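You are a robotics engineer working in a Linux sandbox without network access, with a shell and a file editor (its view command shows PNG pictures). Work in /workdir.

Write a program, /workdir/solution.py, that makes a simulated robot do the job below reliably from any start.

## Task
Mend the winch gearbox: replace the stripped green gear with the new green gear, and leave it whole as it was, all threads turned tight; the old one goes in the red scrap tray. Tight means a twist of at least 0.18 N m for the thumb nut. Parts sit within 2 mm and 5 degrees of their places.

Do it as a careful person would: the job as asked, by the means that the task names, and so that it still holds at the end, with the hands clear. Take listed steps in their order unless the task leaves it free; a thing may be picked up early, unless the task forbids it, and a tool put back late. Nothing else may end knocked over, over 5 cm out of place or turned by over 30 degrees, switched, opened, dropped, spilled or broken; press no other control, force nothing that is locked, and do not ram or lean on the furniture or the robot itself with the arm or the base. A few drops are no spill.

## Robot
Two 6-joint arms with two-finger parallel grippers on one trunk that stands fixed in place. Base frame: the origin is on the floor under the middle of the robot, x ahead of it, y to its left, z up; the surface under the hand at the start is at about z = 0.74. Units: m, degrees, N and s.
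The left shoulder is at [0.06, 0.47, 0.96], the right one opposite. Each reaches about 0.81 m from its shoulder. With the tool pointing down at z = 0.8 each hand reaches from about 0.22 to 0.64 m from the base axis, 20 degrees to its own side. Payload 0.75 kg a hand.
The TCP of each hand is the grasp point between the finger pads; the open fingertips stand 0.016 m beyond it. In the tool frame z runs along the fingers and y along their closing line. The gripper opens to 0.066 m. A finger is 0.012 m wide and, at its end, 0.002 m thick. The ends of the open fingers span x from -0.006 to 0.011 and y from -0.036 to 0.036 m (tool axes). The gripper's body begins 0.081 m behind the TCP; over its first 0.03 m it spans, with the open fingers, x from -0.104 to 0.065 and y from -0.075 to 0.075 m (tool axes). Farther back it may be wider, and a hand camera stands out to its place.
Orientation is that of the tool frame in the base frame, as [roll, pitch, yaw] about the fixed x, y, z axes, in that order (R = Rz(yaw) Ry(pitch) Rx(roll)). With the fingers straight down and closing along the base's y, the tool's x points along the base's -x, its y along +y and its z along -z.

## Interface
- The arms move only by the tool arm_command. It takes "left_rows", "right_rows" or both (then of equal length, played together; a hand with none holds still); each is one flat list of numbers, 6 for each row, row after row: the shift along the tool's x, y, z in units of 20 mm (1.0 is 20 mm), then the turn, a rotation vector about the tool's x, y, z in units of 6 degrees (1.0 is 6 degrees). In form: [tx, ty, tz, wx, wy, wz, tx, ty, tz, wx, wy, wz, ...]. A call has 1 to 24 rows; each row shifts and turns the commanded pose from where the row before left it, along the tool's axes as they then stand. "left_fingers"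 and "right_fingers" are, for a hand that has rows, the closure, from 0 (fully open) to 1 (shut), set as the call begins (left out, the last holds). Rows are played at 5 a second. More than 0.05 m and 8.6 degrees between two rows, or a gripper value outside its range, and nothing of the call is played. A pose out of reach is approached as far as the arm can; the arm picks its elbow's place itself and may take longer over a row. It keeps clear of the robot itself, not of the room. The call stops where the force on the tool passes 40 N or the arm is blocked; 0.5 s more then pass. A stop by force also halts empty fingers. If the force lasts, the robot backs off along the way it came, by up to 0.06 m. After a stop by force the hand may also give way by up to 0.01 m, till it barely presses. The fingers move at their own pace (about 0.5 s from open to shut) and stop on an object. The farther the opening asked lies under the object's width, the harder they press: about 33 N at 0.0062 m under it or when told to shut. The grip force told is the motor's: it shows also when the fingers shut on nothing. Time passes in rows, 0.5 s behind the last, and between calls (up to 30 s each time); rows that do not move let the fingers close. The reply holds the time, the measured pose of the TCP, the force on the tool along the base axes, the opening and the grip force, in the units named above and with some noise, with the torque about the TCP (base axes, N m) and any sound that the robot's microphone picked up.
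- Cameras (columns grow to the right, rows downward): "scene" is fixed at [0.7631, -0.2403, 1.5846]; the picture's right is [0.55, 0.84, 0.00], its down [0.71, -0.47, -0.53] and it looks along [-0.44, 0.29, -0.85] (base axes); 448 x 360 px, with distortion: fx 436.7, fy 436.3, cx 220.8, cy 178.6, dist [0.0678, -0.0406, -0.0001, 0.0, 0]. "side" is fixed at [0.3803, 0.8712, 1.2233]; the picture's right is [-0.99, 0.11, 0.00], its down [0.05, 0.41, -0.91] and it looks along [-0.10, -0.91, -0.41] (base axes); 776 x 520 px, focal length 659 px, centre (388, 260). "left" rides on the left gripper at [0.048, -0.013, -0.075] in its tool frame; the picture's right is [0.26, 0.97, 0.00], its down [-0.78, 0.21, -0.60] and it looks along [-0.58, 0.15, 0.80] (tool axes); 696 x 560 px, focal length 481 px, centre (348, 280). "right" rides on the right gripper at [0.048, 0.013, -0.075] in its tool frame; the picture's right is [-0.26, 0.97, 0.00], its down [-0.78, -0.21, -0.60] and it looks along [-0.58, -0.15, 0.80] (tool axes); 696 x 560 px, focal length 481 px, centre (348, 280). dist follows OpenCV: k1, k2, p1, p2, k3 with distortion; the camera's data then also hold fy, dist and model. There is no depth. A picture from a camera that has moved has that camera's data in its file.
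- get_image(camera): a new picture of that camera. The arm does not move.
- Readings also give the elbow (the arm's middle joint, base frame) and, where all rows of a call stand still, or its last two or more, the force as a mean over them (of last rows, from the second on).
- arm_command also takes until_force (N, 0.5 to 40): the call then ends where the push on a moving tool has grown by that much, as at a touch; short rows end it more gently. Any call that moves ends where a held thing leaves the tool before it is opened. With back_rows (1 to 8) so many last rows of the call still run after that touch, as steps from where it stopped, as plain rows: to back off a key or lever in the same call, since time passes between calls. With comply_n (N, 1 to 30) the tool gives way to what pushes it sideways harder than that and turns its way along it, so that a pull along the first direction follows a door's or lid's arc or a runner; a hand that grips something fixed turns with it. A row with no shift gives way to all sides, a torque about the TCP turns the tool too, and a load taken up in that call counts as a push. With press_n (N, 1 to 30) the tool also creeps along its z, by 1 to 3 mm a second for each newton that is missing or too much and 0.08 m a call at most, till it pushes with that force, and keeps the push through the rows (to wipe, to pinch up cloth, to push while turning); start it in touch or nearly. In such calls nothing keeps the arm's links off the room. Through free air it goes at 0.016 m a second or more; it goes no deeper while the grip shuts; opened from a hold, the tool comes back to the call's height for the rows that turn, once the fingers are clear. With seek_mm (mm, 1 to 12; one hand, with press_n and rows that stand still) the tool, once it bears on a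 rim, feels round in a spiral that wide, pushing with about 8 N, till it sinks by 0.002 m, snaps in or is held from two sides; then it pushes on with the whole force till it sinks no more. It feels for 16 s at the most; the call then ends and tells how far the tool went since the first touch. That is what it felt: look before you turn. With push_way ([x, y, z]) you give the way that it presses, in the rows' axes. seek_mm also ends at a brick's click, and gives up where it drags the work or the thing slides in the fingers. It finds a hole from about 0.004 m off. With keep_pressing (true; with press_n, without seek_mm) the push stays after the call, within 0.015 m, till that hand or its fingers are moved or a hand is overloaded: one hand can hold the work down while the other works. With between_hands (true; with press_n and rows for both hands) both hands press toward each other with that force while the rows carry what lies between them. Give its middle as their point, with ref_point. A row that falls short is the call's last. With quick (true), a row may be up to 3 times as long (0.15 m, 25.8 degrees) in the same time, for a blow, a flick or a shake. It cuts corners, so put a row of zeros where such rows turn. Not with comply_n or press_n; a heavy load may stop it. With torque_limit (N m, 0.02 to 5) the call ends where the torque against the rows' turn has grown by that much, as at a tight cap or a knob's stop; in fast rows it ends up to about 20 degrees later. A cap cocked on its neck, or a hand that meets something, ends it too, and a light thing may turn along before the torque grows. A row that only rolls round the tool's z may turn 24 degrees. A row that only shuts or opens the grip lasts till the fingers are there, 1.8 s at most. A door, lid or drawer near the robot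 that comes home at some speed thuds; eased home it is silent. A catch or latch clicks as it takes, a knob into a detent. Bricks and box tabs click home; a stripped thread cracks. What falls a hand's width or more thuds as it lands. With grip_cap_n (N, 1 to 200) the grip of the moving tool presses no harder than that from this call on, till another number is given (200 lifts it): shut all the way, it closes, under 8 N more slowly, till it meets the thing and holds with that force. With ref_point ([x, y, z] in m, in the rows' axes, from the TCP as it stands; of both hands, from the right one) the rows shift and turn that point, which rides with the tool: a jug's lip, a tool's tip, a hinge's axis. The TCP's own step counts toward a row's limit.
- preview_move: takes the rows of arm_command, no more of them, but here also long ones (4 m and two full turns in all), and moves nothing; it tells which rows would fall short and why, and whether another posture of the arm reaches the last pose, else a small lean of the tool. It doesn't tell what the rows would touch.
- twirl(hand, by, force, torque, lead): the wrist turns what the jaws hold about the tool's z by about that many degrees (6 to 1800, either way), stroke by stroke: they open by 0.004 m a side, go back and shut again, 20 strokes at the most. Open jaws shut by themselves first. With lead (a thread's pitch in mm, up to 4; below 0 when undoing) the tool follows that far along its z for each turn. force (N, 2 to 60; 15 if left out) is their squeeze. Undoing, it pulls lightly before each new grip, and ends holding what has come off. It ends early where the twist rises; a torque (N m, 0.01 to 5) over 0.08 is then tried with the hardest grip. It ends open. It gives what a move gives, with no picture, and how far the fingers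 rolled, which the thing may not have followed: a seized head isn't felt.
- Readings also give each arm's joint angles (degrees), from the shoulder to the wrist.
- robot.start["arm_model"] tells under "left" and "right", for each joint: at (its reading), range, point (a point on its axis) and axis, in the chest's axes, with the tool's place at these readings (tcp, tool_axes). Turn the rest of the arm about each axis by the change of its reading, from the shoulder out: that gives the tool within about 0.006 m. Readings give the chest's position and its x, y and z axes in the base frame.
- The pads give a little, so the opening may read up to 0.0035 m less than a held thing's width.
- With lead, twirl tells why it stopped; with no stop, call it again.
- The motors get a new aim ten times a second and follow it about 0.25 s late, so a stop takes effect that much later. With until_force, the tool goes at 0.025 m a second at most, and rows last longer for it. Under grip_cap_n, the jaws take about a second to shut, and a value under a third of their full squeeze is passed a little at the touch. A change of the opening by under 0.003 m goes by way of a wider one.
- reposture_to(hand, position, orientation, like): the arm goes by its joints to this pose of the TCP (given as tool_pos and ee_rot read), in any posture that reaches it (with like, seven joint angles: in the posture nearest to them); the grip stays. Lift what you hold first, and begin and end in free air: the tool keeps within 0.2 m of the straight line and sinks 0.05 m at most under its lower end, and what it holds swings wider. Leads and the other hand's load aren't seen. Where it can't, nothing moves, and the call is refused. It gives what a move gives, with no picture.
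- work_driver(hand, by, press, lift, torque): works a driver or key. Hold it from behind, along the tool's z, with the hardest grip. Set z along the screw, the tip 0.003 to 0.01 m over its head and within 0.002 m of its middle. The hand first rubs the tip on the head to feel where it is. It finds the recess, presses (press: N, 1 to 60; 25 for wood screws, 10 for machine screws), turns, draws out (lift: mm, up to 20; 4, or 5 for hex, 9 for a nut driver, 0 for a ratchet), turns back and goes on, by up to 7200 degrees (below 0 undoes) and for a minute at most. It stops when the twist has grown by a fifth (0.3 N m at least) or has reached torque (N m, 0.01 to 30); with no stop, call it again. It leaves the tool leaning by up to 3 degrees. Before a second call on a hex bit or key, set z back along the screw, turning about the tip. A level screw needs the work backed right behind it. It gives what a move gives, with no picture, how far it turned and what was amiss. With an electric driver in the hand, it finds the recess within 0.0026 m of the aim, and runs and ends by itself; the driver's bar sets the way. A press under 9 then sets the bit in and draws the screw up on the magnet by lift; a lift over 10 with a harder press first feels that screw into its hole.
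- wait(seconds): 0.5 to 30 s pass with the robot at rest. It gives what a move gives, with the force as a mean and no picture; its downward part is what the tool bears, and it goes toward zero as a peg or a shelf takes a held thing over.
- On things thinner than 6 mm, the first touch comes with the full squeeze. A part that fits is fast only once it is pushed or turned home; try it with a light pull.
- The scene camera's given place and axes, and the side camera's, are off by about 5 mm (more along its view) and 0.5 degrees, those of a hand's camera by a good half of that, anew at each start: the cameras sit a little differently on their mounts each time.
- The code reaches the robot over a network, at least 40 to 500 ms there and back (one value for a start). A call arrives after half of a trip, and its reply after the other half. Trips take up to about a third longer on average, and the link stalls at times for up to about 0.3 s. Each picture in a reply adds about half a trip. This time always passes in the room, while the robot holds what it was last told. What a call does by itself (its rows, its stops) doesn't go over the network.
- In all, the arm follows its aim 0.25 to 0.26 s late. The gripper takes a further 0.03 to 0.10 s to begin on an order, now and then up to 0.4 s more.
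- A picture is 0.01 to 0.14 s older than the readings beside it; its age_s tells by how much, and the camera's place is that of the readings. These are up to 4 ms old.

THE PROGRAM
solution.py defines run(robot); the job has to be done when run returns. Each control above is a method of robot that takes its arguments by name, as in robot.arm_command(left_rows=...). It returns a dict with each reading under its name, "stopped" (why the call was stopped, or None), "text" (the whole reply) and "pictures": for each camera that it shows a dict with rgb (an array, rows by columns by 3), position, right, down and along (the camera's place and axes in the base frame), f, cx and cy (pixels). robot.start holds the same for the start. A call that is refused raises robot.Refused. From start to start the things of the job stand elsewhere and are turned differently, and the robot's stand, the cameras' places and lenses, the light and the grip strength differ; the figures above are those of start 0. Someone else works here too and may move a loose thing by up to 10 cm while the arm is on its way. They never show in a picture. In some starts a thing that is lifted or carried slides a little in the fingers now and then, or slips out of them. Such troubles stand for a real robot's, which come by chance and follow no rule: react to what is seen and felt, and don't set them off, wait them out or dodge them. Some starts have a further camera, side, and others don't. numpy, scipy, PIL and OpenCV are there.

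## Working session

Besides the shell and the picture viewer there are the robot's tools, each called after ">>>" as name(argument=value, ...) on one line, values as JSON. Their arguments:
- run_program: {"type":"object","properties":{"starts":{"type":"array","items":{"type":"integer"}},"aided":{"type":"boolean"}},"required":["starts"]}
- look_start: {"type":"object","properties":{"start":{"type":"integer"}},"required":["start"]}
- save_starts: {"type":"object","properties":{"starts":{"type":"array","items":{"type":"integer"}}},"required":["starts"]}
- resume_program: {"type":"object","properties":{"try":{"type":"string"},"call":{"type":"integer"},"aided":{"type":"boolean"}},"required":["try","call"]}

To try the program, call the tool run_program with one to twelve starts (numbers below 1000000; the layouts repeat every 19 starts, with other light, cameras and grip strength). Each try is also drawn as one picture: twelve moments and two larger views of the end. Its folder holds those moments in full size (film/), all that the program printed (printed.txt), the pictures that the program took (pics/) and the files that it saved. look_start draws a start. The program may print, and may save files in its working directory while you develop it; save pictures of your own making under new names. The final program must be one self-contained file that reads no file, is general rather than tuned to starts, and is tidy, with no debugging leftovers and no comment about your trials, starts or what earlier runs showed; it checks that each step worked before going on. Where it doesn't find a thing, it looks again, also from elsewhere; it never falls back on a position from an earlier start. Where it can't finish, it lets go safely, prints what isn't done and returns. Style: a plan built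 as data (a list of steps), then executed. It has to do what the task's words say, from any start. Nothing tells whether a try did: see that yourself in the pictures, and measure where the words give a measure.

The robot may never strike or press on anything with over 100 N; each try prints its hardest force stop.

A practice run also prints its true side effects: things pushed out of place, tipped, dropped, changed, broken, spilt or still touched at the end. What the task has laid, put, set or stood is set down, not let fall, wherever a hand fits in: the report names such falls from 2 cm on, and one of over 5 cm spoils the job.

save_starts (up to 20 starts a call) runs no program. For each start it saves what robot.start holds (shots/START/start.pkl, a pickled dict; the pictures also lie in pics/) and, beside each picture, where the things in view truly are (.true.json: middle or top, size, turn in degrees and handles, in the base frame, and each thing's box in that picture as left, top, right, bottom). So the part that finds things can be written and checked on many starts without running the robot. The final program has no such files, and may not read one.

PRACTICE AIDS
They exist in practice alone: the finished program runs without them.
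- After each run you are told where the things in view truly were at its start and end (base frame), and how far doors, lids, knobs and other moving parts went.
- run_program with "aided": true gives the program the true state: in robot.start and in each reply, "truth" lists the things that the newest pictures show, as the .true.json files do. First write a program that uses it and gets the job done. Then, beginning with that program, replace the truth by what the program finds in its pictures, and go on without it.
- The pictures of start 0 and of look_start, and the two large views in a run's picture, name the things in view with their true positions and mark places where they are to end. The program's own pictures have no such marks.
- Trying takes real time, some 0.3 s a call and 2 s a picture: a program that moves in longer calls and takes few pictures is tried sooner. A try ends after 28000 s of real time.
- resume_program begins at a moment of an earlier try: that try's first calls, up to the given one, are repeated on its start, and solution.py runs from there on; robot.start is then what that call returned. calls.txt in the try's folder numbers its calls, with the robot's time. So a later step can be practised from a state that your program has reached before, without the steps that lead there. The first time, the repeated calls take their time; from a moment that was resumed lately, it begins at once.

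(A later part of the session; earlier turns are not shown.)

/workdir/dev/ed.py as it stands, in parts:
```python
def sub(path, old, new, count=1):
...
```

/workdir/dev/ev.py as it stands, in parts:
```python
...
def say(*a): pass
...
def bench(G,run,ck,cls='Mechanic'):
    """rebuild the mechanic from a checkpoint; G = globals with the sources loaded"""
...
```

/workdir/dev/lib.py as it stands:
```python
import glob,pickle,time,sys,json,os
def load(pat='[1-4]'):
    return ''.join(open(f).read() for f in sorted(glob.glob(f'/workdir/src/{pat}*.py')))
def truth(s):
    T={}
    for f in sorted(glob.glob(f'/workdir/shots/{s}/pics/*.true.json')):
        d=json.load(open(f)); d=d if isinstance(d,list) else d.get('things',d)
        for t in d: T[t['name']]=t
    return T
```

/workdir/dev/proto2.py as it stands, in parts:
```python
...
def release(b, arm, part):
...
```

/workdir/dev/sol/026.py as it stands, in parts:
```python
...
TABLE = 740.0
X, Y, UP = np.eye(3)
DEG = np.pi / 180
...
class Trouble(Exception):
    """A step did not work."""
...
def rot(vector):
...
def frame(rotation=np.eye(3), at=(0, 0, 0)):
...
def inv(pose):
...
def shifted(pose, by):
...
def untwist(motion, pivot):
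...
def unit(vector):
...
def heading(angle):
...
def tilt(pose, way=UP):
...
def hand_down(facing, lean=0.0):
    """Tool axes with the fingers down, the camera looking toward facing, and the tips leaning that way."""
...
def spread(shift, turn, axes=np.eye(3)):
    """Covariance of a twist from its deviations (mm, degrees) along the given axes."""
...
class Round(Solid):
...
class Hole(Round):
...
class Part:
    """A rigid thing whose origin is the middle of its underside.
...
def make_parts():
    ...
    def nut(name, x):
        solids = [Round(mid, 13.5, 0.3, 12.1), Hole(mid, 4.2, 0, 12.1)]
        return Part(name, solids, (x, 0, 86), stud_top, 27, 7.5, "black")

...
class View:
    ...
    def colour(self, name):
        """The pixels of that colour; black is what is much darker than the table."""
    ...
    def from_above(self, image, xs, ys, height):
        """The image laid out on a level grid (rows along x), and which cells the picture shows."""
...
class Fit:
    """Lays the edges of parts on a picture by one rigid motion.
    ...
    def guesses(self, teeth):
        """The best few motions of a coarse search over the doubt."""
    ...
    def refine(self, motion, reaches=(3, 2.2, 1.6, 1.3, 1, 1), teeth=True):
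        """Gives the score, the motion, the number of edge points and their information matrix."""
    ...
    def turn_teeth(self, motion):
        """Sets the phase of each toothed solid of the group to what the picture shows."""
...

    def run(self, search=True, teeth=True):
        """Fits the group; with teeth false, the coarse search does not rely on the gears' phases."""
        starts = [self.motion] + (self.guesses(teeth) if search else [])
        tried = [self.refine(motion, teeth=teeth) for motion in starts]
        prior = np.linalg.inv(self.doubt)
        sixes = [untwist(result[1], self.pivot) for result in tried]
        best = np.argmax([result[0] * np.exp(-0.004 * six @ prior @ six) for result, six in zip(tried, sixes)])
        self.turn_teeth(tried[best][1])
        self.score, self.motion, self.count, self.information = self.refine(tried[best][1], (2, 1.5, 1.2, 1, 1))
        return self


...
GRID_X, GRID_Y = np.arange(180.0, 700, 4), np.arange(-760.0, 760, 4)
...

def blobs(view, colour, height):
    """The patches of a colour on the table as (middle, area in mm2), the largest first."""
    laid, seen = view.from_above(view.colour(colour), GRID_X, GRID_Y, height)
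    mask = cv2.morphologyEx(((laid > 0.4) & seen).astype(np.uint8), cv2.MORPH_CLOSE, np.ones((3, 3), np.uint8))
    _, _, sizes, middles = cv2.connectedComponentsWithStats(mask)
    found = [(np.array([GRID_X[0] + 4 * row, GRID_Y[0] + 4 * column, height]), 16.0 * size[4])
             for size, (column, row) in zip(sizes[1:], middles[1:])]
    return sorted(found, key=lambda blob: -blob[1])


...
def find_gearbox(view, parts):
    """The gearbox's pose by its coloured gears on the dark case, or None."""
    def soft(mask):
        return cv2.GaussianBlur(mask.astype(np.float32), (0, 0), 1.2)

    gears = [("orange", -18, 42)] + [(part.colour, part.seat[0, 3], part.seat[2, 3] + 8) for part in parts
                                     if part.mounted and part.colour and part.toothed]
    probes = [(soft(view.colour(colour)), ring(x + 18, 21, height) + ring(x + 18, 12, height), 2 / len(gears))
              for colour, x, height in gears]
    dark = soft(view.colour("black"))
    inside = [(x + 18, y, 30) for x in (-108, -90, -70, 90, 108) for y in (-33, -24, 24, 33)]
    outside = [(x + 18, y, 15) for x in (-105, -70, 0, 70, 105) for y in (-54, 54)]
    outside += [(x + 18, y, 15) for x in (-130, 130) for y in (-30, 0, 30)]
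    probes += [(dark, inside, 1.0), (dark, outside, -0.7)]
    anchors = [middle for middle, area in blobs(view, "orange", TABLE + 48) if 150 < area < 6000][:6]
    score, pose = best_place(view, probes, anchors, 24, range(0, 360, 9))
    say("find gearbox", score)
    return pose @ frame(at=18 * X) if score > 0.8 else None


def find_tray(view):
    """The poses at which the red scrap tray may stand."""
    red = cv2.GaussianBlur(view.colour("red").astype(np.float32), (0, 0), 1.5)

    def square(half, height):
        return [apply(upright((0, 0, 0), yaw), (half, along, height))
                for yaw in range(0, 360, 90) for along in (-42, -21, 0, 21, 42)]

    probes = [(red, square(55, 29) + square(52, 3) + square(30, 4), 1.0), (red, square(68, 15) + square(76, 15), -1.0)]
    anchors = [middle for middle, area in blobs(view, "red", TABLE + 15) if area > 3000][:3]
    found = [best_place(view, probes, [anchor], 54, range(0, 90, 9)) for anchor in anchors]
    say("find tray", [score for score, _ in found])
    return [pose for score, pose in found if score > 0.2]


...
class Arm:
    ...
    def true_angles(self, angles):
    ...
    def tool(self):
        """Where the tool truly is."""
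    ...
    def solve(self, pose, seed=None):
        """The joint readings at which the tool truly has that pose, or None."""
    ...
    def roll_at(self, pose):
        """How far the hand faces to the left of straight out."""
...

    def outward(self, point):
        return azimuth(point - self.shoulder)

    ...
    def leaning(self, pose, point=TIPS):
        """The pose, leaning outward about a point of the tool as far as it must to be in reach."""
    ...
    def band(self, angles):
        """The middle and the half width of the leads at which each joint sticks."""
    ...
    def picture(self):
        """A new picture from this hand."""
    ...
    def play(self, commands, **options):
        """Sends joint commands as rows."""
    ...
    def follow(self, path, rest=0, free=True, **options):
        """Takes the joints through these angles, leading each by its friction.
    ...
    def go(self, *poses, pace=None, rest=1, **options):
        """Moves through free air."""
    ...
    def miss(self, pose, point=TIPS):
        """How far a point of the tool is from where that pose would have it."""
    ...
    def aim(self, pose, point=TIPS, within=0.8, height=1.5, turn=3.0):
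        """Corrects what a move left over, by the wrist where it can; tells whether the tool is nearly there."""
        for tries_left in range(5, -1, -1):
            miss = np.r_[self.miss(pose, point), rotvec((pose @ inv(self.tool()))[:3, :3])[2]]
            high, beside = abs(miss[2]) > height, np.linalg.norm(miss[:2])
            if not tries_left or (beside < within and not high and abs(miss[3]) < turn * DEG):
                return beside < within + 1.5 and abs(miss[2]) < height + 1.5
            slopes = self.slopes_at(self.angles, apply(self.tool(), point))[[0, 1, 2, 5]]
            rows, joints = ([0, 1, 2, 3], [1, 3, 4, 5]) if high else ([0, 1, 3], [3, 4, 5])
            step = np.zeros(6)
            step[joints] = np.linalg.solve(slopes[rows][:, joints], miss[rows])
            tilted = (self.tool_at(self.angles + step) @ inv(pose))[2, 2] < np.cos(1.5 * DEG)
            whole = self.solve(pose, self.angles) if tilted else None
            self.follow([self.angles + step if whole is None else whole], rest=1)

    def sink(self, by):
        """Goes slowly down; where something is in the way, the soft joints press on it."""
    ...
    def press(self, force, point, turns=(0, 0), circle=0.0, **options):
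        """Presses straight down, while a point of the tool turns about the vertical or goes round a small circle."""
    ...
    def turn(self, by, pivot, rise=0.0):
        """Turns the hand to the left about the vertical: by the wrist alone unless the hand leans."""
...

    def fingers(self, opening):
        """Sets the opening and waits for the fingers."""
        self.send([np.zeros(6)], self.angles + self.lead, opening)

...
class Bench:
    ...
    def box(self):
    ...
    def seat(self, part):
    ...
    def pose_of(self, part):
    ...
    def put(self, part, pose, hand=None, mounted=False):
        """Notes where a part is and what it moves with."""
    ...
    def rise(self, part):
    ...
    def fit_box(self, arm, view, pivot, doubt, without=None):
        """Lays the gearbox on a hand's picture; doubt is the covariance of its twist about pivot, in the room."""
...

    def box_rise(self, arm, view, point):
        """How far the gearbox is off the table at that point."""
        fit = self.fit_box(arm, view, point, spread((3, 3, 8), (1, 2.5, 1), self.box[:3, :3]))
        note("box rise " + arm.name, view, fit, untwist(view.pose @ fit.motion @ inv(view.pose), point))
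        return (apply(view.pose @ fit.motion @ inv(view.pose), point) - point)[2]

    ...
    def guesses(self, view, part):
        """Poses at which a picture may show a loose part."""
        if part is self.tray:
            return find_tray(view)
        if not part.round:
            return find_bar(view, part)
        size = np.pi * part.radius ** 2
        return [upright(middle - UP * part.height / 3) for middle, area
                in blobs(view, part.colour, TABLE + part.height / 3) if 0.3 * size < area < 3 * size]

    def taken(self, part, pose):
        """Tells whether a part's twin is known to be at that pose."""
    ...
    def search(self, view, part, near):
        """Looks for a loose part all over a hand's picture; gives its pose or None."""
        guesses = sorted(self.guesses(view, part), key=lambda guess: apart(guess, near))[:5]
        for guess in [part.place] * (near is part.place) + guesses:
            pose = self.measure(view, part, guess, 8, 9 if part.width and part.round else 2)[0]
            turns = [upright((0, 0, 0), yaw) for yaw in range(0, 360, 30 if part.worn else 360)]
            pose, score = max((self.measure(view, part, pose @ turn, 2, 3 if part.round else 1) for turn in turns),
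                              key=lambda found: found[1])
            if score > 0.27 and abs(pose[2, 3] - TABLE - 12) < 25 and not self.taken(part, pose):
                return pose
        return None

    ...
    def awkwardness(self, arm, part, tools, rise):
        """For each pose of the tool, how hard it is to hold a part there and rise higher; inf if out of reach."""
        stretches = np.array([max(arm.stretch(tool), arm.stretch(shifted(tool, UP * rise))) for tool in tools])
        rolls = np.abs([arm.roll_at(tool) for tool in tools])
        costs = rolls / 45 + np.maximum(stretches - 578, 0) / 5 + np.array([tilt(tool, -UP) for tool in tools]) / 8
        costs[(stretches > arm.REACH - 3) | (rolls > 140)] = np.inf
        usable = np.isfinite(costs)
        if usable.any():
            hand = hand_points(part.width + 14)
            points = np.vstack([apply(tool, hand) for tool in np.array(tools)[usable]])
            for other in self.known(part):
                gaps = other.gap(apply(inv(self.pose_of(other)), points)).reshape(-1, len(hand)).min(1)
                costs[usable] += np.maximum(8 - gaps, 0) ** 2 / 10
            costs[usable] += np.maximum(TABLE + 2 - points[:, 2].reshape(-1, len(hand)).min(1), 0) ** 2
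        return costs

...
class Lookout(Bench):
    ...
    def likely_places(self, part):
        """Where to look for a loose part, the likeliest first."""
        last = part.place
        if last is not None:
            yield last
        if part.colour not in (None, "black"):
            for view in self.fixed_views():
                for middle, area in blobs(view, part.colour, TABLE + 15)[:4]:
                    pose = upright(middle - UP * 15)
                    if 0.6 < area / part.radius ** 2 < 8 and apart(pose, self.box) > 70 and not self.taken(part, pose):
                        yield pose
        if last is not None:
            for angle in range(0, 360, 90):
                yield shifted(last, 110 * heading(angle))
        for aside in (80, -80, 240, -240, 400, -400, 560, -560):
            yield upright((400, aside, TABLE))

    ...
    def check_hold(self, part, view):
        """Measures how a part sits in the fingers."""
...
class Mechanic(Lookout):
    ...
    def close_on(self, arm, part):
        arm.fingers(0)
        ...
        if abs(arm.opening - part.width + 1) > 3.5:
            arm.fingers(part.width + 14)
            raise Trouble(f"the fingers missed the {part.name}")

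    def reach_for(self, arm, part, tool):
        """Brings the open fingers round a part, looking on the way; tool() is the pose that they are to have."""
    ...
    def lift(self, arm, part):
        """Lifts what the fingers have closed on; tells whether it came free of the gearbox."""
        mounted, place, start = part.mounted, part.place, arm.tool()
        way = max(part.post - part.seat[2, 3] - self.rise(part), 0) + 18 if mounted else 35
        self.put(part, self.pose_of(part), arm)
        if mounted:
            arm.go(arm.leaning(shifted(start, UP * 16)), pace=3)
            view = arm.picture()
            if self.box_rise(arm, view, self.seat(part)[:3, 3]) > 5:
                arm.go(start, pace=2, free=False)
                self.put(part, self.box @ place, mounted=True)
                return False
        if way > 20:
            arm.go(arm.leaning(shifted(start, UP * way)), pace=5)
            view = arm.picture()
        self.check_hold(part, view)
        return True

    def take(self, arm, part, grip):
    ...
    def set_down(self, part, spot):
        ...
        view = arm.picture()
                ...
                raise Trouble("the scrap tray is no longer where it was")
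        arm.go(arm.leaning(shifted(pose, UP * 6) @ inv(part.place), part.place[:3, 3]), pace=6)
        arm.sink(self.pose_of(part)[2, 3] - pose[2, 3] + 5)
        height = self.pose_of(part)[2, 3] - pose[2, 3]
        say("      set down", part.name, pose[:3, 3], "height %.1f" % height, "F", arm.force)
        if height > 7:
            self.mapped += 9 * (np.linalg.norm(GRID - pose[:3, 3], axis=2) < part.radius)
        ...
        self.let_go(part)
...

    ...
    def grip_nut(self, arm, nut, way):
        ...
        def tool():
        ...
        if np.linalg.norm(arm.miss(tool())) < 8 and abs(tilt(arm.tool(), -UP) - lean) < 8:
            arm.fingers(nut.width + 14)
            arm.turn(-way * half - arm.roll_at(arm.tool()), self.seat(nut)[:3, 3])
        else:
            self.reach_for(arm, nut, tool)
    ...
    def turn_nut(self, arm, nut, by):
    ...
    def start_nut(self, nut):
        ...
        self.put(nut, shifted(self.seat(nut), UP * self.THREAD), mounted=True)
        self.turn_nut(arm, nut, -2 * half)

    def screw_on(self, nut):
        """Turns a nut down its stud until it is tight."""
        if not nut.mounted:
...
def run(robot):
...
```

```bash
cd /workdir && cat dev/debug.py dev/build.sh dev/L.sh dev/ed.py dev/ev.py dev/calls.py dev/r2.py dev/replay.py; ls dev runs | head -120; df -h /workdir /tmp
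```

```text
import pickle as _pickle
cv2.setNumThreads(1)
_log = open("log.txt", "w")
_count = [0]
_events = []
np.set_printoptions(precision=2, suppress=True, linewidth=200)


def say(*words):
    print(*words, file=_log, flush=True)


def note(what, view=None, fit=None, six=None):
    _count[0] += 1
    name = "n%03d_%s" % (_count[0], what.replace(" ", "_"))
    if fit is not None:
        say(name, "call %d" % (len(_events) - 1 + (_RESUME[1] if _RESUME else 0)), "score %.2f n %d" % (fit.score, fit.count), six[:3], six[3:] / DEG)
        im = (255 * (view.rgb[..., ::-1] / 255.) ** 0.75).astype(np.uint8)
        for p in view.pixels(fit.samples(fit.motion)[:, :3]):
            cv2.circle(im, tuple(np.round(p * 8).astype(int)), 5, (255, 0, 255), -1, cv2.LINE_AA, 3)
        cv2.imwrite(name + ".jpg", im, [1, 80])


_REPLAY = None


class _Spy:
    def __init__(self, robot):
        self.last = {}
        self._robot, self.start, self.Refused, self._n, self._old = robot, robot.start, getattr(robot, "Refused", Exception), 0, []
        if _REPLAY:
            self._old = _load(_REPLAY[0])[:_REPLAY[1] + 1]
            self.start = self._old[0][2]
        _events.append(("start", {}, dict(self.start)))

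    def __getattr__(self, name):
        def call(**arguments):
            self._n += 1
            if self._n < len(self._old):
                assert self._old[self._n][0] == name, ("replay differs", self._n, name)
                reply = dict(self._old[self._n][2])
                reply["pictures"] = {c: dict(p, rgb=cv2.imdecode(p["rgb"], 1)) for c, p in reply.get("pictures", {}).items()}
            else:
                reply = getattr(self._robot, name)(**arguments)
            self.last = reply if reply.get("truth") else getattr(self, "last", reply)
            keep = dict(reply)
            keep["pictures"] = {c: dict(p, rgb=cv2.imencode(".jpg", p["rgb"], [1, 97, cv2.IMWRITE_JPEG_SAMPLING_FACTOR, cv2.IMWRITE_JPEG_SAMPLING_FACTOR_444])[1]) for c, p in (reply.get("pictures") or {}).items()}
            if self._n < len(self._old):
                keep = self._old[self._n][2]
            else:
                reply = dict(reply, pictures={c: dict(p, rgb=cv2.imdecode(p["rgb"], 1)) for c, p in keep["pictures"].items()}) if _LOSSY else reply
            _events.append((name, arguments, keep))
            if reply.get("stopped") or name not in ("arm_command", "get_image"):
                extra = [l for l in reply.get("text", "").split("\n") if not l.startswith(("left", "right", "chest"))]
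                say("  call", self._n, name, {k: v for k, v in arguments.items() if not k.endswith("rows")}, "->", reply.get("stopped"), extra)
            return reply
        return call


_LOSSY = True


def _save():
    with open("events.pkl", "ab") as f:
        for e in _events[_saved[0]:]:
            _pickle.dump(e, f)
    for e in _events[_saved[0]:]:
        e[2].pop("pictures", None)
    _saved[0] = len(_events)


def _load(run):
    out = []
    with open("/workdir/runs/%s/events.pkl" % run, "rb") as f:
        while f.peek(1):
            out.append(_pickle.load(f))
    return out


_saved = [0]


def _truth(robot):
    return [(t["name"], np.round(1000 * np.array(t["centre"])), t.get("yaw"), t.get("tilt")) for t in robot.last.get("truth", []) if "centre" in t]


def rel(b, part):
    p = b.off_seat(part)
    return "rel %s tilt %s yaw %.1f" % (p[:3, 3], p[:2, 2] / DEG, azimuth(p[:3, 0]))


def note_map(b, view, bare, seen):
    _count[0] += 1
    im = view.from_above(view.rgb, GRID_X, GRID_Y, TABLE)[0][..., ::-1] * seen[..., None]
    im = (255 * (im / 255) ** 0.7).astype(np.uint8)
    marked = im.copy(); marked[bare & seen, 1] = 255
    total = np.dstack([255 * b.bare / np.maximum(b.mapped, 1)] * 3).astype(np.uint8)
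    cv2.imwrite("n%03d_map.jpg" % _count[0], np.vstack([x[::-1, ::-1] for x in (im, marked, total)]))


def _plain(b):
    def flat(o, skip):
        return {k: copy.deepcopy(v) for k, v in vars(o).items() if k not in skip}
    return dict(bench=flat(b, ("robot", "arms", "parts", "slots", "tray")),
                arms=[dict(flat(a, ("robot", "values", "holding")), holding=a.holding and a.holding.name) for a in b.arms],
                parts={n: dict({k: copy.deepcopy(v) for k, v in vars(p).items() if k in ("place", "mounted")}, hand=p.hand and p.hand.name, phases=[s.phase for s in p.solids if s.teeth]) for n, p in b.parts.items()})


def _restore(b, data):
    for k, v in data["bench"].items():
        if k == "state":
            b.state[:] = v
        else:
            setattr(b, k, v)
    arms = {a.name: a for a in b.arms}
    for a, d in zip(b.arms, data["arms"]):
        vars(a).update(d)
        a.holding = b.parts.get(d["holding"])
    for n, d in data["parts"].items():
        p = b.parts[n]
        vars(p).update({k: v for k, v in d.items() if k != "phases"})
        p.hand = arms.get(d["hand"])
        for s, phase in zip([s for s in p.solids if s.teeth], d["phases"]):
            s.set_phase(phase)


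_RESUME = None


def checkpoint(b, index):
    n = b.robot._n
    start = dict(b.robot.start)
    _pickle.dump((_plain(b), start, index), open("ck%04d.pkl" % n, "wb"))
    clock = max([e[2].get("clock", 0) for e in _events[-30:]])
    say("CHECKPOINT", n, "step", index, wording(PLAN[index]), "clock %.0f" % clock, "cpu %.0f" % __import__("time").process_time())
    _save()


def tr(robot):
    say("    truth", "; ".join("%s %d %d %d y%d t%d" % (n[:7], *c, y, t or 0) for n, c, y, t in _truth(robot) if any(w in n for w in ("nut", "case", "bar", "green", "drum", "scrap"))))


_STOP = 99


def run(robot):
    robot = _Spy(robot)
    try:
        first = 0
        if _RESUME:
            data, start, first = _pickle.load(open("/workdir/runs/%s/ck%04d.pkl" % _RESUME, "rb"))
            robot.start, robot._n = start, _RESUME[1]
        b = Mechanic(robot)
        if _RESUME:
            _restore(b, data)
        globals()["_B"] = b
        for index in range(first, min(len(PLAN), _STOP)):
            checkpoint(b, index)
            if not carry_out(b, PLAN[index]):
                print("Not done from", wording(PLAN[index])); say("FAILED", wording(PLAN[index]))
                carry_out(b, PLAN[-1])
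                break
            tr(robot)
        else:
            print("Reached step", min(len(PLAN), _STOP), "of", len(PLAN)); say("DONE")
    except Exception:
        import traceback; say(traceback.format_exc()); print(traceback.format_exc())
    _save()
#!/bin/bash
# [R=run,call] build.sh experiment.py
cd /workdir; cat src/[1-9]*.py dev/debug.py "$@" > solution.py
if [ -n "$R" ]; then echo "_RESUME = ('${R%,*}', ${R#*,})" >> solution.py; fi
python3 -m py_compile solution.py && rm -rf __pycache__
#!/bin/bash
# L.sh run from-pattern nlines [width]
awk -v p="$2" -v n="$3" '$0~p&&!f{f=1} f&&c++<n' /workdir/runs/$1/log.txt | grep -v "surprise [0-9]\.\|surprise 1[0-9]\." | sed -e 's/  */ /g; s/\[ /[/g; s/ \]/]/g' | cut -c1-${4:-170}
def sub(path, old, new, count=1):
    path='/workdir/src/'+path if '/' not in path else path
    import glob
    path=glob.glob(path+'*')[0]
    s=open(path).read(); assert old in s, (path, old); open(path,'w').write(s.replace(old,new,count))
import pickle,sys,os
os.environ['OMP_NUM_THREADS']='1'
sys.path.insert(0,'/workdir/dev')
from lib import *
import numpy as np, cv2
np.set_printoptions(precision=2, suppress=True, linewidth=200)
def events(run):
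    out=[]
    with open(f'/workdir/runs/{run}/events.pkl','rb') as f:
        while f.peek(1): out.append(pickle.load(f))
    return out
def pic(e,name=None):
    ps=e[2]['pictures']; p=ps[name] if name else list(ps.values())[0]
    return dict(p,rgb=cv2.imdecode(p['rgb'],1) if p['rgb'].ndim<3 else p['rgb'])
def say(*a): pass
def note(*a,**k): pass
def note_map(*a,**k): pass
def rel(*a): return ''
def bench(G,run,ck,cls='Mechanic'):
    """rebuild the mechanic from a checkpoint; G = globals with the sources loaded"""
    src=open('/workdir/dev/debug.py').read()
    exec(src[src.index('def _restore'):src.index('_RESUME = None')],G)
    data,start,idx=pickle.load(open(f'/workdir/runs/{run}/ck{ck:04d}.pkl','rb'))
    class R: pass
    r=R(); r.start=start; r._n=0
    b=G[cls](r); G['_restore'](b,data); return b
class Fake:
    class Refused(Exception): pass
    def __init__(s,run,n=0,off=0):
        s.E=events(run); s._n=n; s.off=off
        s.start=dict(s.E[0][2]); s.start['pictures']={c:pic(s.E[0],c) for c in s.start['pictures']}
    def __getattr__(s,name):
        def call(**a):
            s._n+=1; e=s.E[s._n-s.off]; assert e[0]==name,('differs',s._n,name)
            r=dict(e[2]); r['pictures']={c:pic(e,c) for c in r.get('pictures',{})}
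            return r
        return call
from ev import *
from scipy.spatial.transform import Rotation as Ro
run,a,b=sys.argv[1],int(sys.argv[2]),int(sys.argv[3]); off=int(sys.argv[4]) if len(sys.argv)>4 else 0
E=events(run)
for i in range(a,b+1):
    n,arg,r=E[i-off]
    if n=='get_image': print(i,'pic',arg['camera']); continue
    h='left' if 'left_rows' in arg or arg.get('hand')=='left' else 'right'
    rows=np.array(arg.get(h+'_rows',[0]*6)).reshape(-1,6)
    prev=[e[2] for e in E[:i-off] if h+'_tool_pos' in e[2]][-1]
    R=Ro.from_euler('xyz',prev[h+'_ee_rot'],degrees=True).as_matrix(); d=np.zeros(3); R0=R.copy()
    for w in rows: d+=R@w[:3]*20; R=R@Ro.from_rotvec(w[3:]*6,degrees=True).as_matrix()
    p=1000*np.array(r[h+'_tool_pos'])
    print(i,h[0],len(rows),'cmd',d.round(1),Ro.from_matrix(R@R0.T).as_rotvec(degrees=True).round(1),'mv',(p-1000*np.array(prev[h+'_tool_pos'])).round(1),'at',p.round(1),'F',np.array(r[h+'_force']),'w%.1f'%(1000*r[h+'_width']),'J',np.array(r[h+'_joint angles'])[[0,1,3,4,5,6]] if 'J' in os.environ else '','t%.1f'%r['clock'],{k:v for k,v in arg.items() if k in('press_n','seek_mm')} or '',(r.get('stopped') or '')[:60])
from ev import *
exec(load('[1-5]'))
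def dumps(runs,pick):
    for run in runs:
        E=events(run)
        for d in pickle.load(open(f'/tmp/rp/{run}.pkl','rb')):
            if pick(d):
                v=View(pic(E[d['call']])); v.pose=d['pose']; v.free=cv2.imdecode(d['free'],0); d['run']=run
                yield v,d
def fit1(v,d,part,parts,guess,shift,turn,search=True):
    pose=inv(v.pose)@guess
    others=[(parts[n],inv(v.pose)@p) for n,p in d['others'].items()]
    f=Fit(v,[(part,pose)],others,apply(pose,UP*part.height/2),spread(shift,turn,pose[:3,:3])).run(search,teeth=False)
    return v.pose@f.motion@pose,f
RUNS=[f'026_start{s}' for s in (0,4,7,9,12,15)]
if __name__=='__main__':
    parts=make_parts()
    D=list(dumps(RUNS,lambda d:'nut' in d['name'] and d['state']=='mounted' and d['shift']==(0.4,0.4,1.5) and d['score']>0.35))[::3]
    print(len(D))
    for r,lo,hi,hr in [(13.5,.3,12.1,4.2),(13.65,.3,12.1,4.2),(13.8,.3,12.1,4.2),(13.65,.3,12.6,4.2),(13.65,0,12.0,4.0),(13.65,0,12.0,4.4),(13.65,0.8,12.0,4.2),(13.5,.3,13,4.2)]:
        nut=Part('n',[Round((0,0),r,lo,hi),Hole((0,0),hr,0,hi)]); R=[]
        for v,d in D:
            p,f=fit1(v,d,nut,parts,d['guess'],2,0.5,False)
            e=(p-d['guess'])[:3,3]; fw=unit((d['guess'][:3,3]-v.pose[:3,3])*(1,1,0))
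            R.append([e@fw,e@np.cross(UP,fw),e[2],f.score,(inv(d['box'])@p)[0,3]>0, e@d['box'][:3,0]])
        R=np.array(R); print(r,lo,hi,hr,'drum',R[R[:,4]>0].mean(0)[[0,1,2,3,5]],'motor',R[R[:,4]==0].mean(0)[[0,1,2,3,5]],'sd',R.std(0)[:3])
"""replay.py run : replays a run with its own solution.py and dumps every measure() call"""
from ev import *
run=sys.argv[1]; os.makedirs('/tmp/rp/'+run,exist_ok=True); os.chdir('/tmp/rp/'+run)
G={'__name__':'sol'}; exec(open(f'/workdir/runs/{run}/solution.py').read(),G)
G['note']=lambda *a,**k:None; G['note_map']=lambda *a:None; G['_save']=lambda:None; G['checkpoint']=lambda *a:None
f=Fake(run); out=[]; orig=G['Bench'].measure
def measure(self,view,part,guess,shift,turn):
    res=orig(self,view,part,guess,shift,turn)
    out.append(dict(call=f._n,name=part.name,pose=view.pose.copy(),free=cv2.imencode('.png',view.free)[1],guess=guess,found=res[0],score=res[1],box=self.box,
        state='hand' if part.hand else 'mounted' if part.mounted else 'loose',tool=[a.tool() for a in self.arms],shift=shift,
        others={o.name:self.pose_of(o) for o in self.known(part) if o.seat is not None},phases={n:[s.phase for s in p.solids if s.teeth] for n,p in self.parts.items()}))
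    return res
G['Bench'].measure=measure
f.Refused=Fake.Refused
b=G['Mechanic'](f)
try:
    for step in G['PLAN']:
        if not G['carry_out'](b,step): break
except Exception as e: print('ended',repr(e))
print(run,f._n,len(f.E),len(out))
pickle.dump(out,open(f'/tmp/rp/{run}.pkl','wb'))
dev:
L.sh
a1.py
a2.py
a3.py
a4.py
a5.py
a6.py
a7.py
a8.py
a9.py
build.sh
calls.py
common.py
crop.py
debug.py
draw.py
e2.py
ed.py
ev.py
exp_head.py
f1.py
fits.pkl
g.pkl
g1.py
g2.py
kin.py
leads.pkl
lib.py
list.py
m.png
m.py
m1.png
mont.py
plot.py
proto.py
proto2.py
q1.py
q10.py
q2.py
q3.py
q4.py
q5.py
q6.py
q7.py
q8.py
q9.py
r1.py
r2.py
r3.py
r4.py
r5.py
r6.py
reach.py
replay.py
sol
src_v1
src_v2
src_v3
t1.py
t2.py
t3.py
t4.py
t5.py
t6.py
v0.py
x1.py
x2.py
x3.py
x4.py
x5.py
x6.py
x7.py
x8.py
x9.py
y1.py
y2.py
y3.py

runs:
002_start12
003_start12
004_start13
004_start17
004_start3
005_start0
005_start3
006_start0
006_start3
007_start0
008_start0
009_start0
010_start0
011_start0
012_start0
013_start0
014_start0
015_start0
016_start0
017_start0
018_start0
019_start0
020_start0
022_start1
022_start14
022_start4
022_start5
023_start0
023_start12
023_start4
023_start7
024_start4
024_start7
024_start9
025_start9
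026_start0
026_start12
026_start15
026_start4
026_start7
Filesystem      Size  Used Avail Use% Mounted on
/dev/vda        252G  4.0G   78G   5% /
/dev/vda        252G  4.0G   78G   5% /
```

```bash
cd /workdir && cp -r src dev/src_v4 && cat > /tmp/e1.py <<'EOF'
import sys; sys.path.insert(0,'/workdir/dev')
from ed import sub
# nut model
sub('20','''[Round(mid, 13.5, 0.3, 12.1), Hole(mid, 4.2, 0, 12.1)]
        return Part(name, solids, (x, 0, 86), stud_top, 27, 7.5, "black")''','''[Round(mid, 13.63, 0.3, 12.4), Hole(mid, 4.4, 0, 12.4)]
        return Part(name, solids, (x, 0, 86), stud_top, 27, 7.3, "black")''')
# Fit.run
sub('30','''        starts = [self.motion] + (self.guesses(teeth) if search else [])
        tried = [self.refine(motion, teeth=teeth) for motion in starts]
        prior = np.linalg.inv(self.doubt)
        sixes = [untwist(result[1], self.pivot) for result in tried]
        best = np.argmax([result[0] * np.exp(-0.004 * six @ prior @ six) for result, six in zip(tried, sixes)])
        self.turn_teeth(tried[best][1])
        self.score, self.motion, self.count, self.information = self.refine(tried[best][1], (2, 1.5, 1.2, 1, 1))
        return self
''','''        def merit(result):
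            six = untwist(result[1], self.pivot)
            return result[0] * np.exp(-0.004 * six @ np.linalg.solve(self.doubt, six))

        def with_teeth(motion, reaches=(2, 1.5, 1.2, 1, 1)):
            self.turn_teeth(motion)
            return self.refine(motion, reaches)

        tried = [self.refine(motion, teeth=teeth) for motion in [self.motion] + self.guesses(teeth)]
        best = max(tried, key=merit)[1]
        if not teeth and any(part.toothed for part, _ in self.group):
            best = max((with_teeth(motion, (3, 2.2, 1.6, 1.3, 1, 1)) for motion in (best, self.motion)), key=merit)[1]
        self.score, self.motion, self.count, self.information = with_teeth(best)
        return self
''')
sub('30','def run(self, search=True, teeth=True):','def run(self, teeth=True):')
# tray
sub('35','''    red = cv2.GaussianBlur(view.colour("red").astype(np.float32), (0, 0), 1.5)
''','''    red = cv2.morphologyEx(view.colour("red").astype(np.uint8), cv2.MORPH_CLOSE, np.ones((5, 5), np.uint8))
    for outline in cv2.findContours(red, cv2.RETR_EXTERNAL, cv2.CHAIN_APPROX_SIMPLE)[0]:
        cv2.fillConvexPoly(red, cv2.convexHull(outline), 1)
    anchors = [middle for middle, area in blobs(view, red, TABLE + 15) if area > 3000][:3]
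    red = cv2.GaussianBlur(red.astype(np.float32), (0, 0), 1.5)
''')
sub('35','''    anchors = [middle for middle, area in blobs(view, "red", TABLE + 15) if area > 3000][:3]
''','')
sub('35','''def blobs(view, colour, height):
    """The patches of a colour on the table as (middle, area in mm2), the largest first."""
    laid, seen = view.from_above(view.colour(colour), GRID_X, GRID_Y, height)''','''def blobs(view, mask, height):
    """The patches of a mask, taken to lie at that height, as (middle, area in mm2), the largest first."""
    laid, seen = view.from_above(mask, GRID_X, GRID_Y, height)''')
sub('35','blobs(view, "orange", TABLE + 48)','blobs(view, view.colour("orange"), TABLE + 48)')
sub('50','blobs(view, part.colour, TABLE + part.height / 3)','blobs(view, view.colour(part.colour), TABLE + part.height / 3)')
sub('60','blobs(view, part.colour, TABLE + 15)','blobs(view, view.colour(part.colour), TABLE + 15)')
# arm
sub('40','''    def outward(self, point):''','''    def wrist_bend(self, pose):
        """The angle between the forearm and the tool at that pose; near zero, the wrist loses a direction."""
        upper, fore = (np.linalg.norm(self.points[a] - self.points[b]) for a, b in ((1, 2), (2, 4)))
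        line = pose[:3, 3] - 200 * pose[:3, 2] - self.shoulder
        drop = np.arccos(np.clip((fore ** 2 + line @ line - upper ** 2) / (2 * fore * np.linalg.norm(line)), -1, 1))
        return tilt(pose, rot(unit(np.cross(UP, line)) * drop) @ unit(line))

    def outward(self, point):''')
sub('40','''            self.follow([self.angles + step if whole is None else whole], rest=1)
''','''            step = step if whole is None else whole - self.angles
            if np.abs(step).max() > 15 * DEG:
                return False
            self.follow([self.angles + step], rest=1)
''')
sub('40','''    def fingers(self, opening):''','''    def release(self, opening):
        """Takes the strain off the joints, so that the hand does not jump, and opens the fingers."""
        self.slack *= 0
        self.play([self.angles + self.band(self.angles)[0]] * 2)
        self.fingers(opening)

    def fingers(self, opening):''')
sub('50','''        costs[(stretches > arm.REACH - 3) | (rolls > 140)] = np.inf
''','''        bends = np.array([arm.wrist_bend(tool) for tool in tools])
        costs += np.maximum(35 - bends, 0) / 3
        costs[(stretches > arm.REACH - 3) | (rolls > 140) | (bends < 12)] = np.inf
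''')
sub('50','''    def box_rise(self, arm, view, point):
        """How far the gearbox is off the table at that point."""
        fit = self.fit_box(arm, view, point, spread((3, 3, 8), (1, 2.5, 1), self.box[:3, :3]))
''','''    def box_rise(self, arm, view, part):
        """How far the gearbox is off the table where a part has its seat."""
        point = self.seat(part)[:3, 3]
        fit = self.fit_box(arm, view, point, spread((3, 3, 8), (1, 2.5, 1), self.box[:3, :3]), part)
''')
sub('70','''        mounted, place, start = part.mounted, part.place, arm.tool()
        way = max(part.post - part.seat[2, 3] - self.rise(part), 0) + 18 if mounted else 35
        self.put(part, self.pose_of(part), arm)
        if mounted:
            arm.go(arm.leaning(shifted(start, UP * 16)), pace=3)
            view = arm.picture()
            if self.box_rise(arm, view, self.seat(part)[:3, 3]) > 5:
                arm.go(start, pace=2, free=False)
                self.put(part, self.box @ place, mounted=True)
                return False
        if way > 20:
            arm.go(arm.leaning(shifted(start, UP * way)), pace=5)
            view = arm.picture()
        self.check_hold(part, view)
        return True
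''','''        start, pose, heights = arm.tool(), self.pose_of(part), [35]
        if part.mounted:
            clear = part.post - part.seat[2, 3] - self.rise(part) + 18
            heights = [12, clear] if clear > 22 else [12]
        else:
            self.put(part, pose, arm)
        for height in heights:
            arm.go(arm.leaning(shifted(start, UP * height)), pace=3 if height < 20 else 5, free=False)
            view = arm.picture()
            say("      lifted %.1f" % (arm.tool() - start)[2, 3], "F", arm.force)
            if part.mounted and self.box_rise(arm, view, part) > min((arm.tool() - start)[2, 3] - 5.5, 6):
                arm.go(start, pace=2, free=False)
                return False
        self.put(part, arm.tool() @ inv(start) @ pose, arm)
        self.check_hold(part, view)
        return True
''')
sub('70','''        arm.fingers(part.width + 14)
        arm.go(arm.leaning(shifted(arm.tool(), UP * 35)), pace=8)
        arm.fingers(part.width + 30)
''','''        here = arm.tool()
        arm.release(part.width + 20)
        say("      released", arm.miss(here))
        arm.aim(here, within=3, height=20, turn=20)
        arm.go(arm.leaning(shifted(here, UP * 35)), pace=8)
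        arm.fingers(part.width + 30)
''')
sub('70','''        arm.go(arm.leaning(shifted(pose, UP * 6) @ inv(part.place), part.place[:3, 3]), pace=6)
        arm.sink(self.pose_of(part)[2, 3] - pose[2, 3] + 5)
''','''        arm.go(arm.leaning(shifted(pose, UP * 8) @ inv(part.place), part.place[:3, 3]), pace=6)
        arm.press(3, part.place[:3, 3])
''')
sub('70','        if height > 7:','        if height > 11:')
sub('70','''            arm.fingers(nut.width + 14)
            arm.turn(-way * half - arm.roll_at(arm.tool()), self.seat(nut)[:3, 3])
''','''            arm.release(nut.width + 18)
            say("      released", arm.miss(tool()))
            arm.aim(shifted(arm.tool(), arm.miss(tool()) + UP * max(5 - self.rise(nut), 0)), within=3, height=2.5)
            arm.turn(-way * half - arm.roll_at(arm.tool()), self.seat(nut)[:3, 3])
''')
sub('70','''        self.turn_nut(arm, nut, -2 * half)
''','''        self.turn_nut(arm, nut, -2 * half)
        if self.lift(arm, nut):
            raise Trouble(f"the {nut.name} does not catch its thread")
''')
sub('50','if score > 0.27 and abs(pose[2, 3] - TABLE - 12) < 25 and not self.taken(part, pose):','if score > (0.32 if part.width else 0.29) and abs(pose[2, 3] - TABLE - 12) < 25 and not self.taken(part, pose):')
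EOF
python3 /tmp/e1.py && cat > dev/r7.py <<'EOF'
from ev import *
exec(load('[1-7]'))
b=bench(globals(),'026_start15',517)
a=b.arms[0]
print(a.points, a.home/DEG)
rng=np.random.default_rng(0)
for k in range(12):
    at=a.shoulder*(1,1,0)+heading(rng.uniform(-60,20))*rng.uniform(280,560)+UP*rng.uniform(760,900)
    pose=frame(hand_down(rng.uniform(-90,90),rng.uniform(0,30)),at)
    q=a.solve(pose)
    print(round(a.wrist_bend(pose),1), None if q is None else (a.true_angles(q)/DEG).round(1))
EOF
python3 dev/r7.py
```

```text
[[  60.   470.   911.9]
 [  60.   470.   960. ]
 [ 171.3  315.1 1199.1]
 [ 288.   152.7 1203.2]
 [ 346.4   71.5 1205.3]
 [ 345.2   72.9 1100.6]] [54.3  27.36 61.44  0.08 92.19 54.03]
40.1 [  -3.7   25.8  121.5   39.7   40.2 -123.2]
21.1 [-13.8  13.3 117.4   7.6  21.5 -12.3]
57.9 [ -19.5   -0.7  130.3   25.2   58.3 -118.3]
48.6 [47.3 33.8 84.4 -3.2 49.5 13. ]
51.0 [ 69.7   7.3 125.2 -23.5  52.  111.5]
71.3 [ 36.1  40.3  61.3 -19.1  72.3  74.4]
29.1 [ 11.8  22.7 120.1 -25.3  29.8  72.9]
68.3 [ 40.2  21.4  94.9 -10.1  69.1 122.4]
35.6 [ 13.2   9.8 122.7   5.4  36.3 -20. ]
55.0 [ -24.7   13.3  120.    30.4   55.1 -119.1]
55.7 [ -8.1   6.6 117.4  12.1  56.1 -94.4]
56.7 [ 48.5  17.2 103.7  -0.   57.6  -0. ]
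```

```bash
cd /workdir && cat > dev/build.sh <<'EOF'
#!/bin/bash
# [R="run,call run,call"] build.sh experiment.py
cd /workdir; cat src/[1-9]*.py dev/debug.py "$@" > solution.py
for r in $R; do run=${r%,*}; echo "if __import__('os').getcwd().endswith('_${run#*_}'): _RESUME = ('$run', ${r#*,})" >> solution.py; done
python3 -m py_compile solution.py && rm -rf __pycache__
EOF
grep -h CHECKPOINT runs/026_start4/log.txt runs/026_start12/log.txt runs/026_start15/log.txt | cut -c1-90; R="026_start12,293 026_start4,352" dev/build.sh; tail -3 solution.py
```

```text
CHECKPOINT 0 step 0 look the bench over clock 0 cpu 0
CHECKPOINT 39 step 1 find the new gear clock 68 cpu 8
CHECKPOINT 43 step 2 unscrew the drum-end nut clock 75 cpu 8
CHECKPOINT 98 step 3 unscrew the motor-end nut clock 175 cpu 12
CHECKPOINT 249 step 4 take off the bridge bar clock 472 cpu 22
CHECKPOINT 267 step 5 take off the drum gear clock 504 cpu 25
CHECKPOINT 285 step 6 scrap the stripped gear clock 536 cpu 27
CHECKPOINT 308 step 7 fit the new gear clock 574 cpu 32
CHECKPOINT 352 step 8 fit the drum gear clock 656 cpu 39
CHECKPOINT 0 step 0 look the bench over clock 0 cpu 0
CHECKPOINT 39 step 1 find the new gear clock 70 cpu 8
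CHECKPOINT 43 step 2 unscrew the drum-end nut clock 76 cpu 8
CHECKPOINT 98 step 3 unscrew the motor-end nut clock 179 cpu 12
CHECKPOINT 160 step 4 take off the bridge bar clock 288 cpu 16
CHECKPOINT 178 step 5 take off the drum gear clock 320 cpu 19
CHECKPOINT 196 step 6 scrap the stripped gear clock 353 cpu 21
CHECKPOINT 219 step 7 fit the new gear clock 391 cpu 26
CHECKPOINT 245 step 8 fit the drum gear clock 441 cpu 32
CHECKPOINT 269 step 9 fit the bridge bar clock 482 cpu 34
CHECKPOINT 293 step 10 screw on the motor-end nut clock 524 cpu 41
CHECKPOINT 0 step 0 look the bench over clock 0 cpu 1
CHECKPOINT 187 step 1 find the new gear clock 396 cpu 25
CHECKPOINT 191 step 2 unscrew the drum-end nut clock 406 cpu 25
CHECKPOINT 244 step 3 unscrew the motor-end nut clock 528 cpu 28
CHECKPOINT 367 step 4 take off the bridge bar clock 855 cpu 36
CHECKPOINT 394 step 5 take off the drum gear clock 921 cpu 39
CHECKPOINT 419 step 6 scrap the stripped gear clock 971 cpu 41
CHECKPOINT 442 step 7 fit the new gear clock 1017 cpu 46
CHECKPOINT 469 step 8 fit the drum gear clock 1078 cpu 48
CHECKPOINT 492 step 9 fit the bridge bar clock 1126 cpu 51
CHECKPOINT 517 step 10 screw on the motor-end nut clock 1184 cpu 57
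    _save()
if __import__('os').getcwd().endswith('_start12'): _RESUME = ('026_start12', 293)
if __import__('os').getcwd().endswith('_start4'): _RESUME = ('026_start4', 352)
```

```bash
cd /workdir && dev/build.sh
```

```text
(no output)
```

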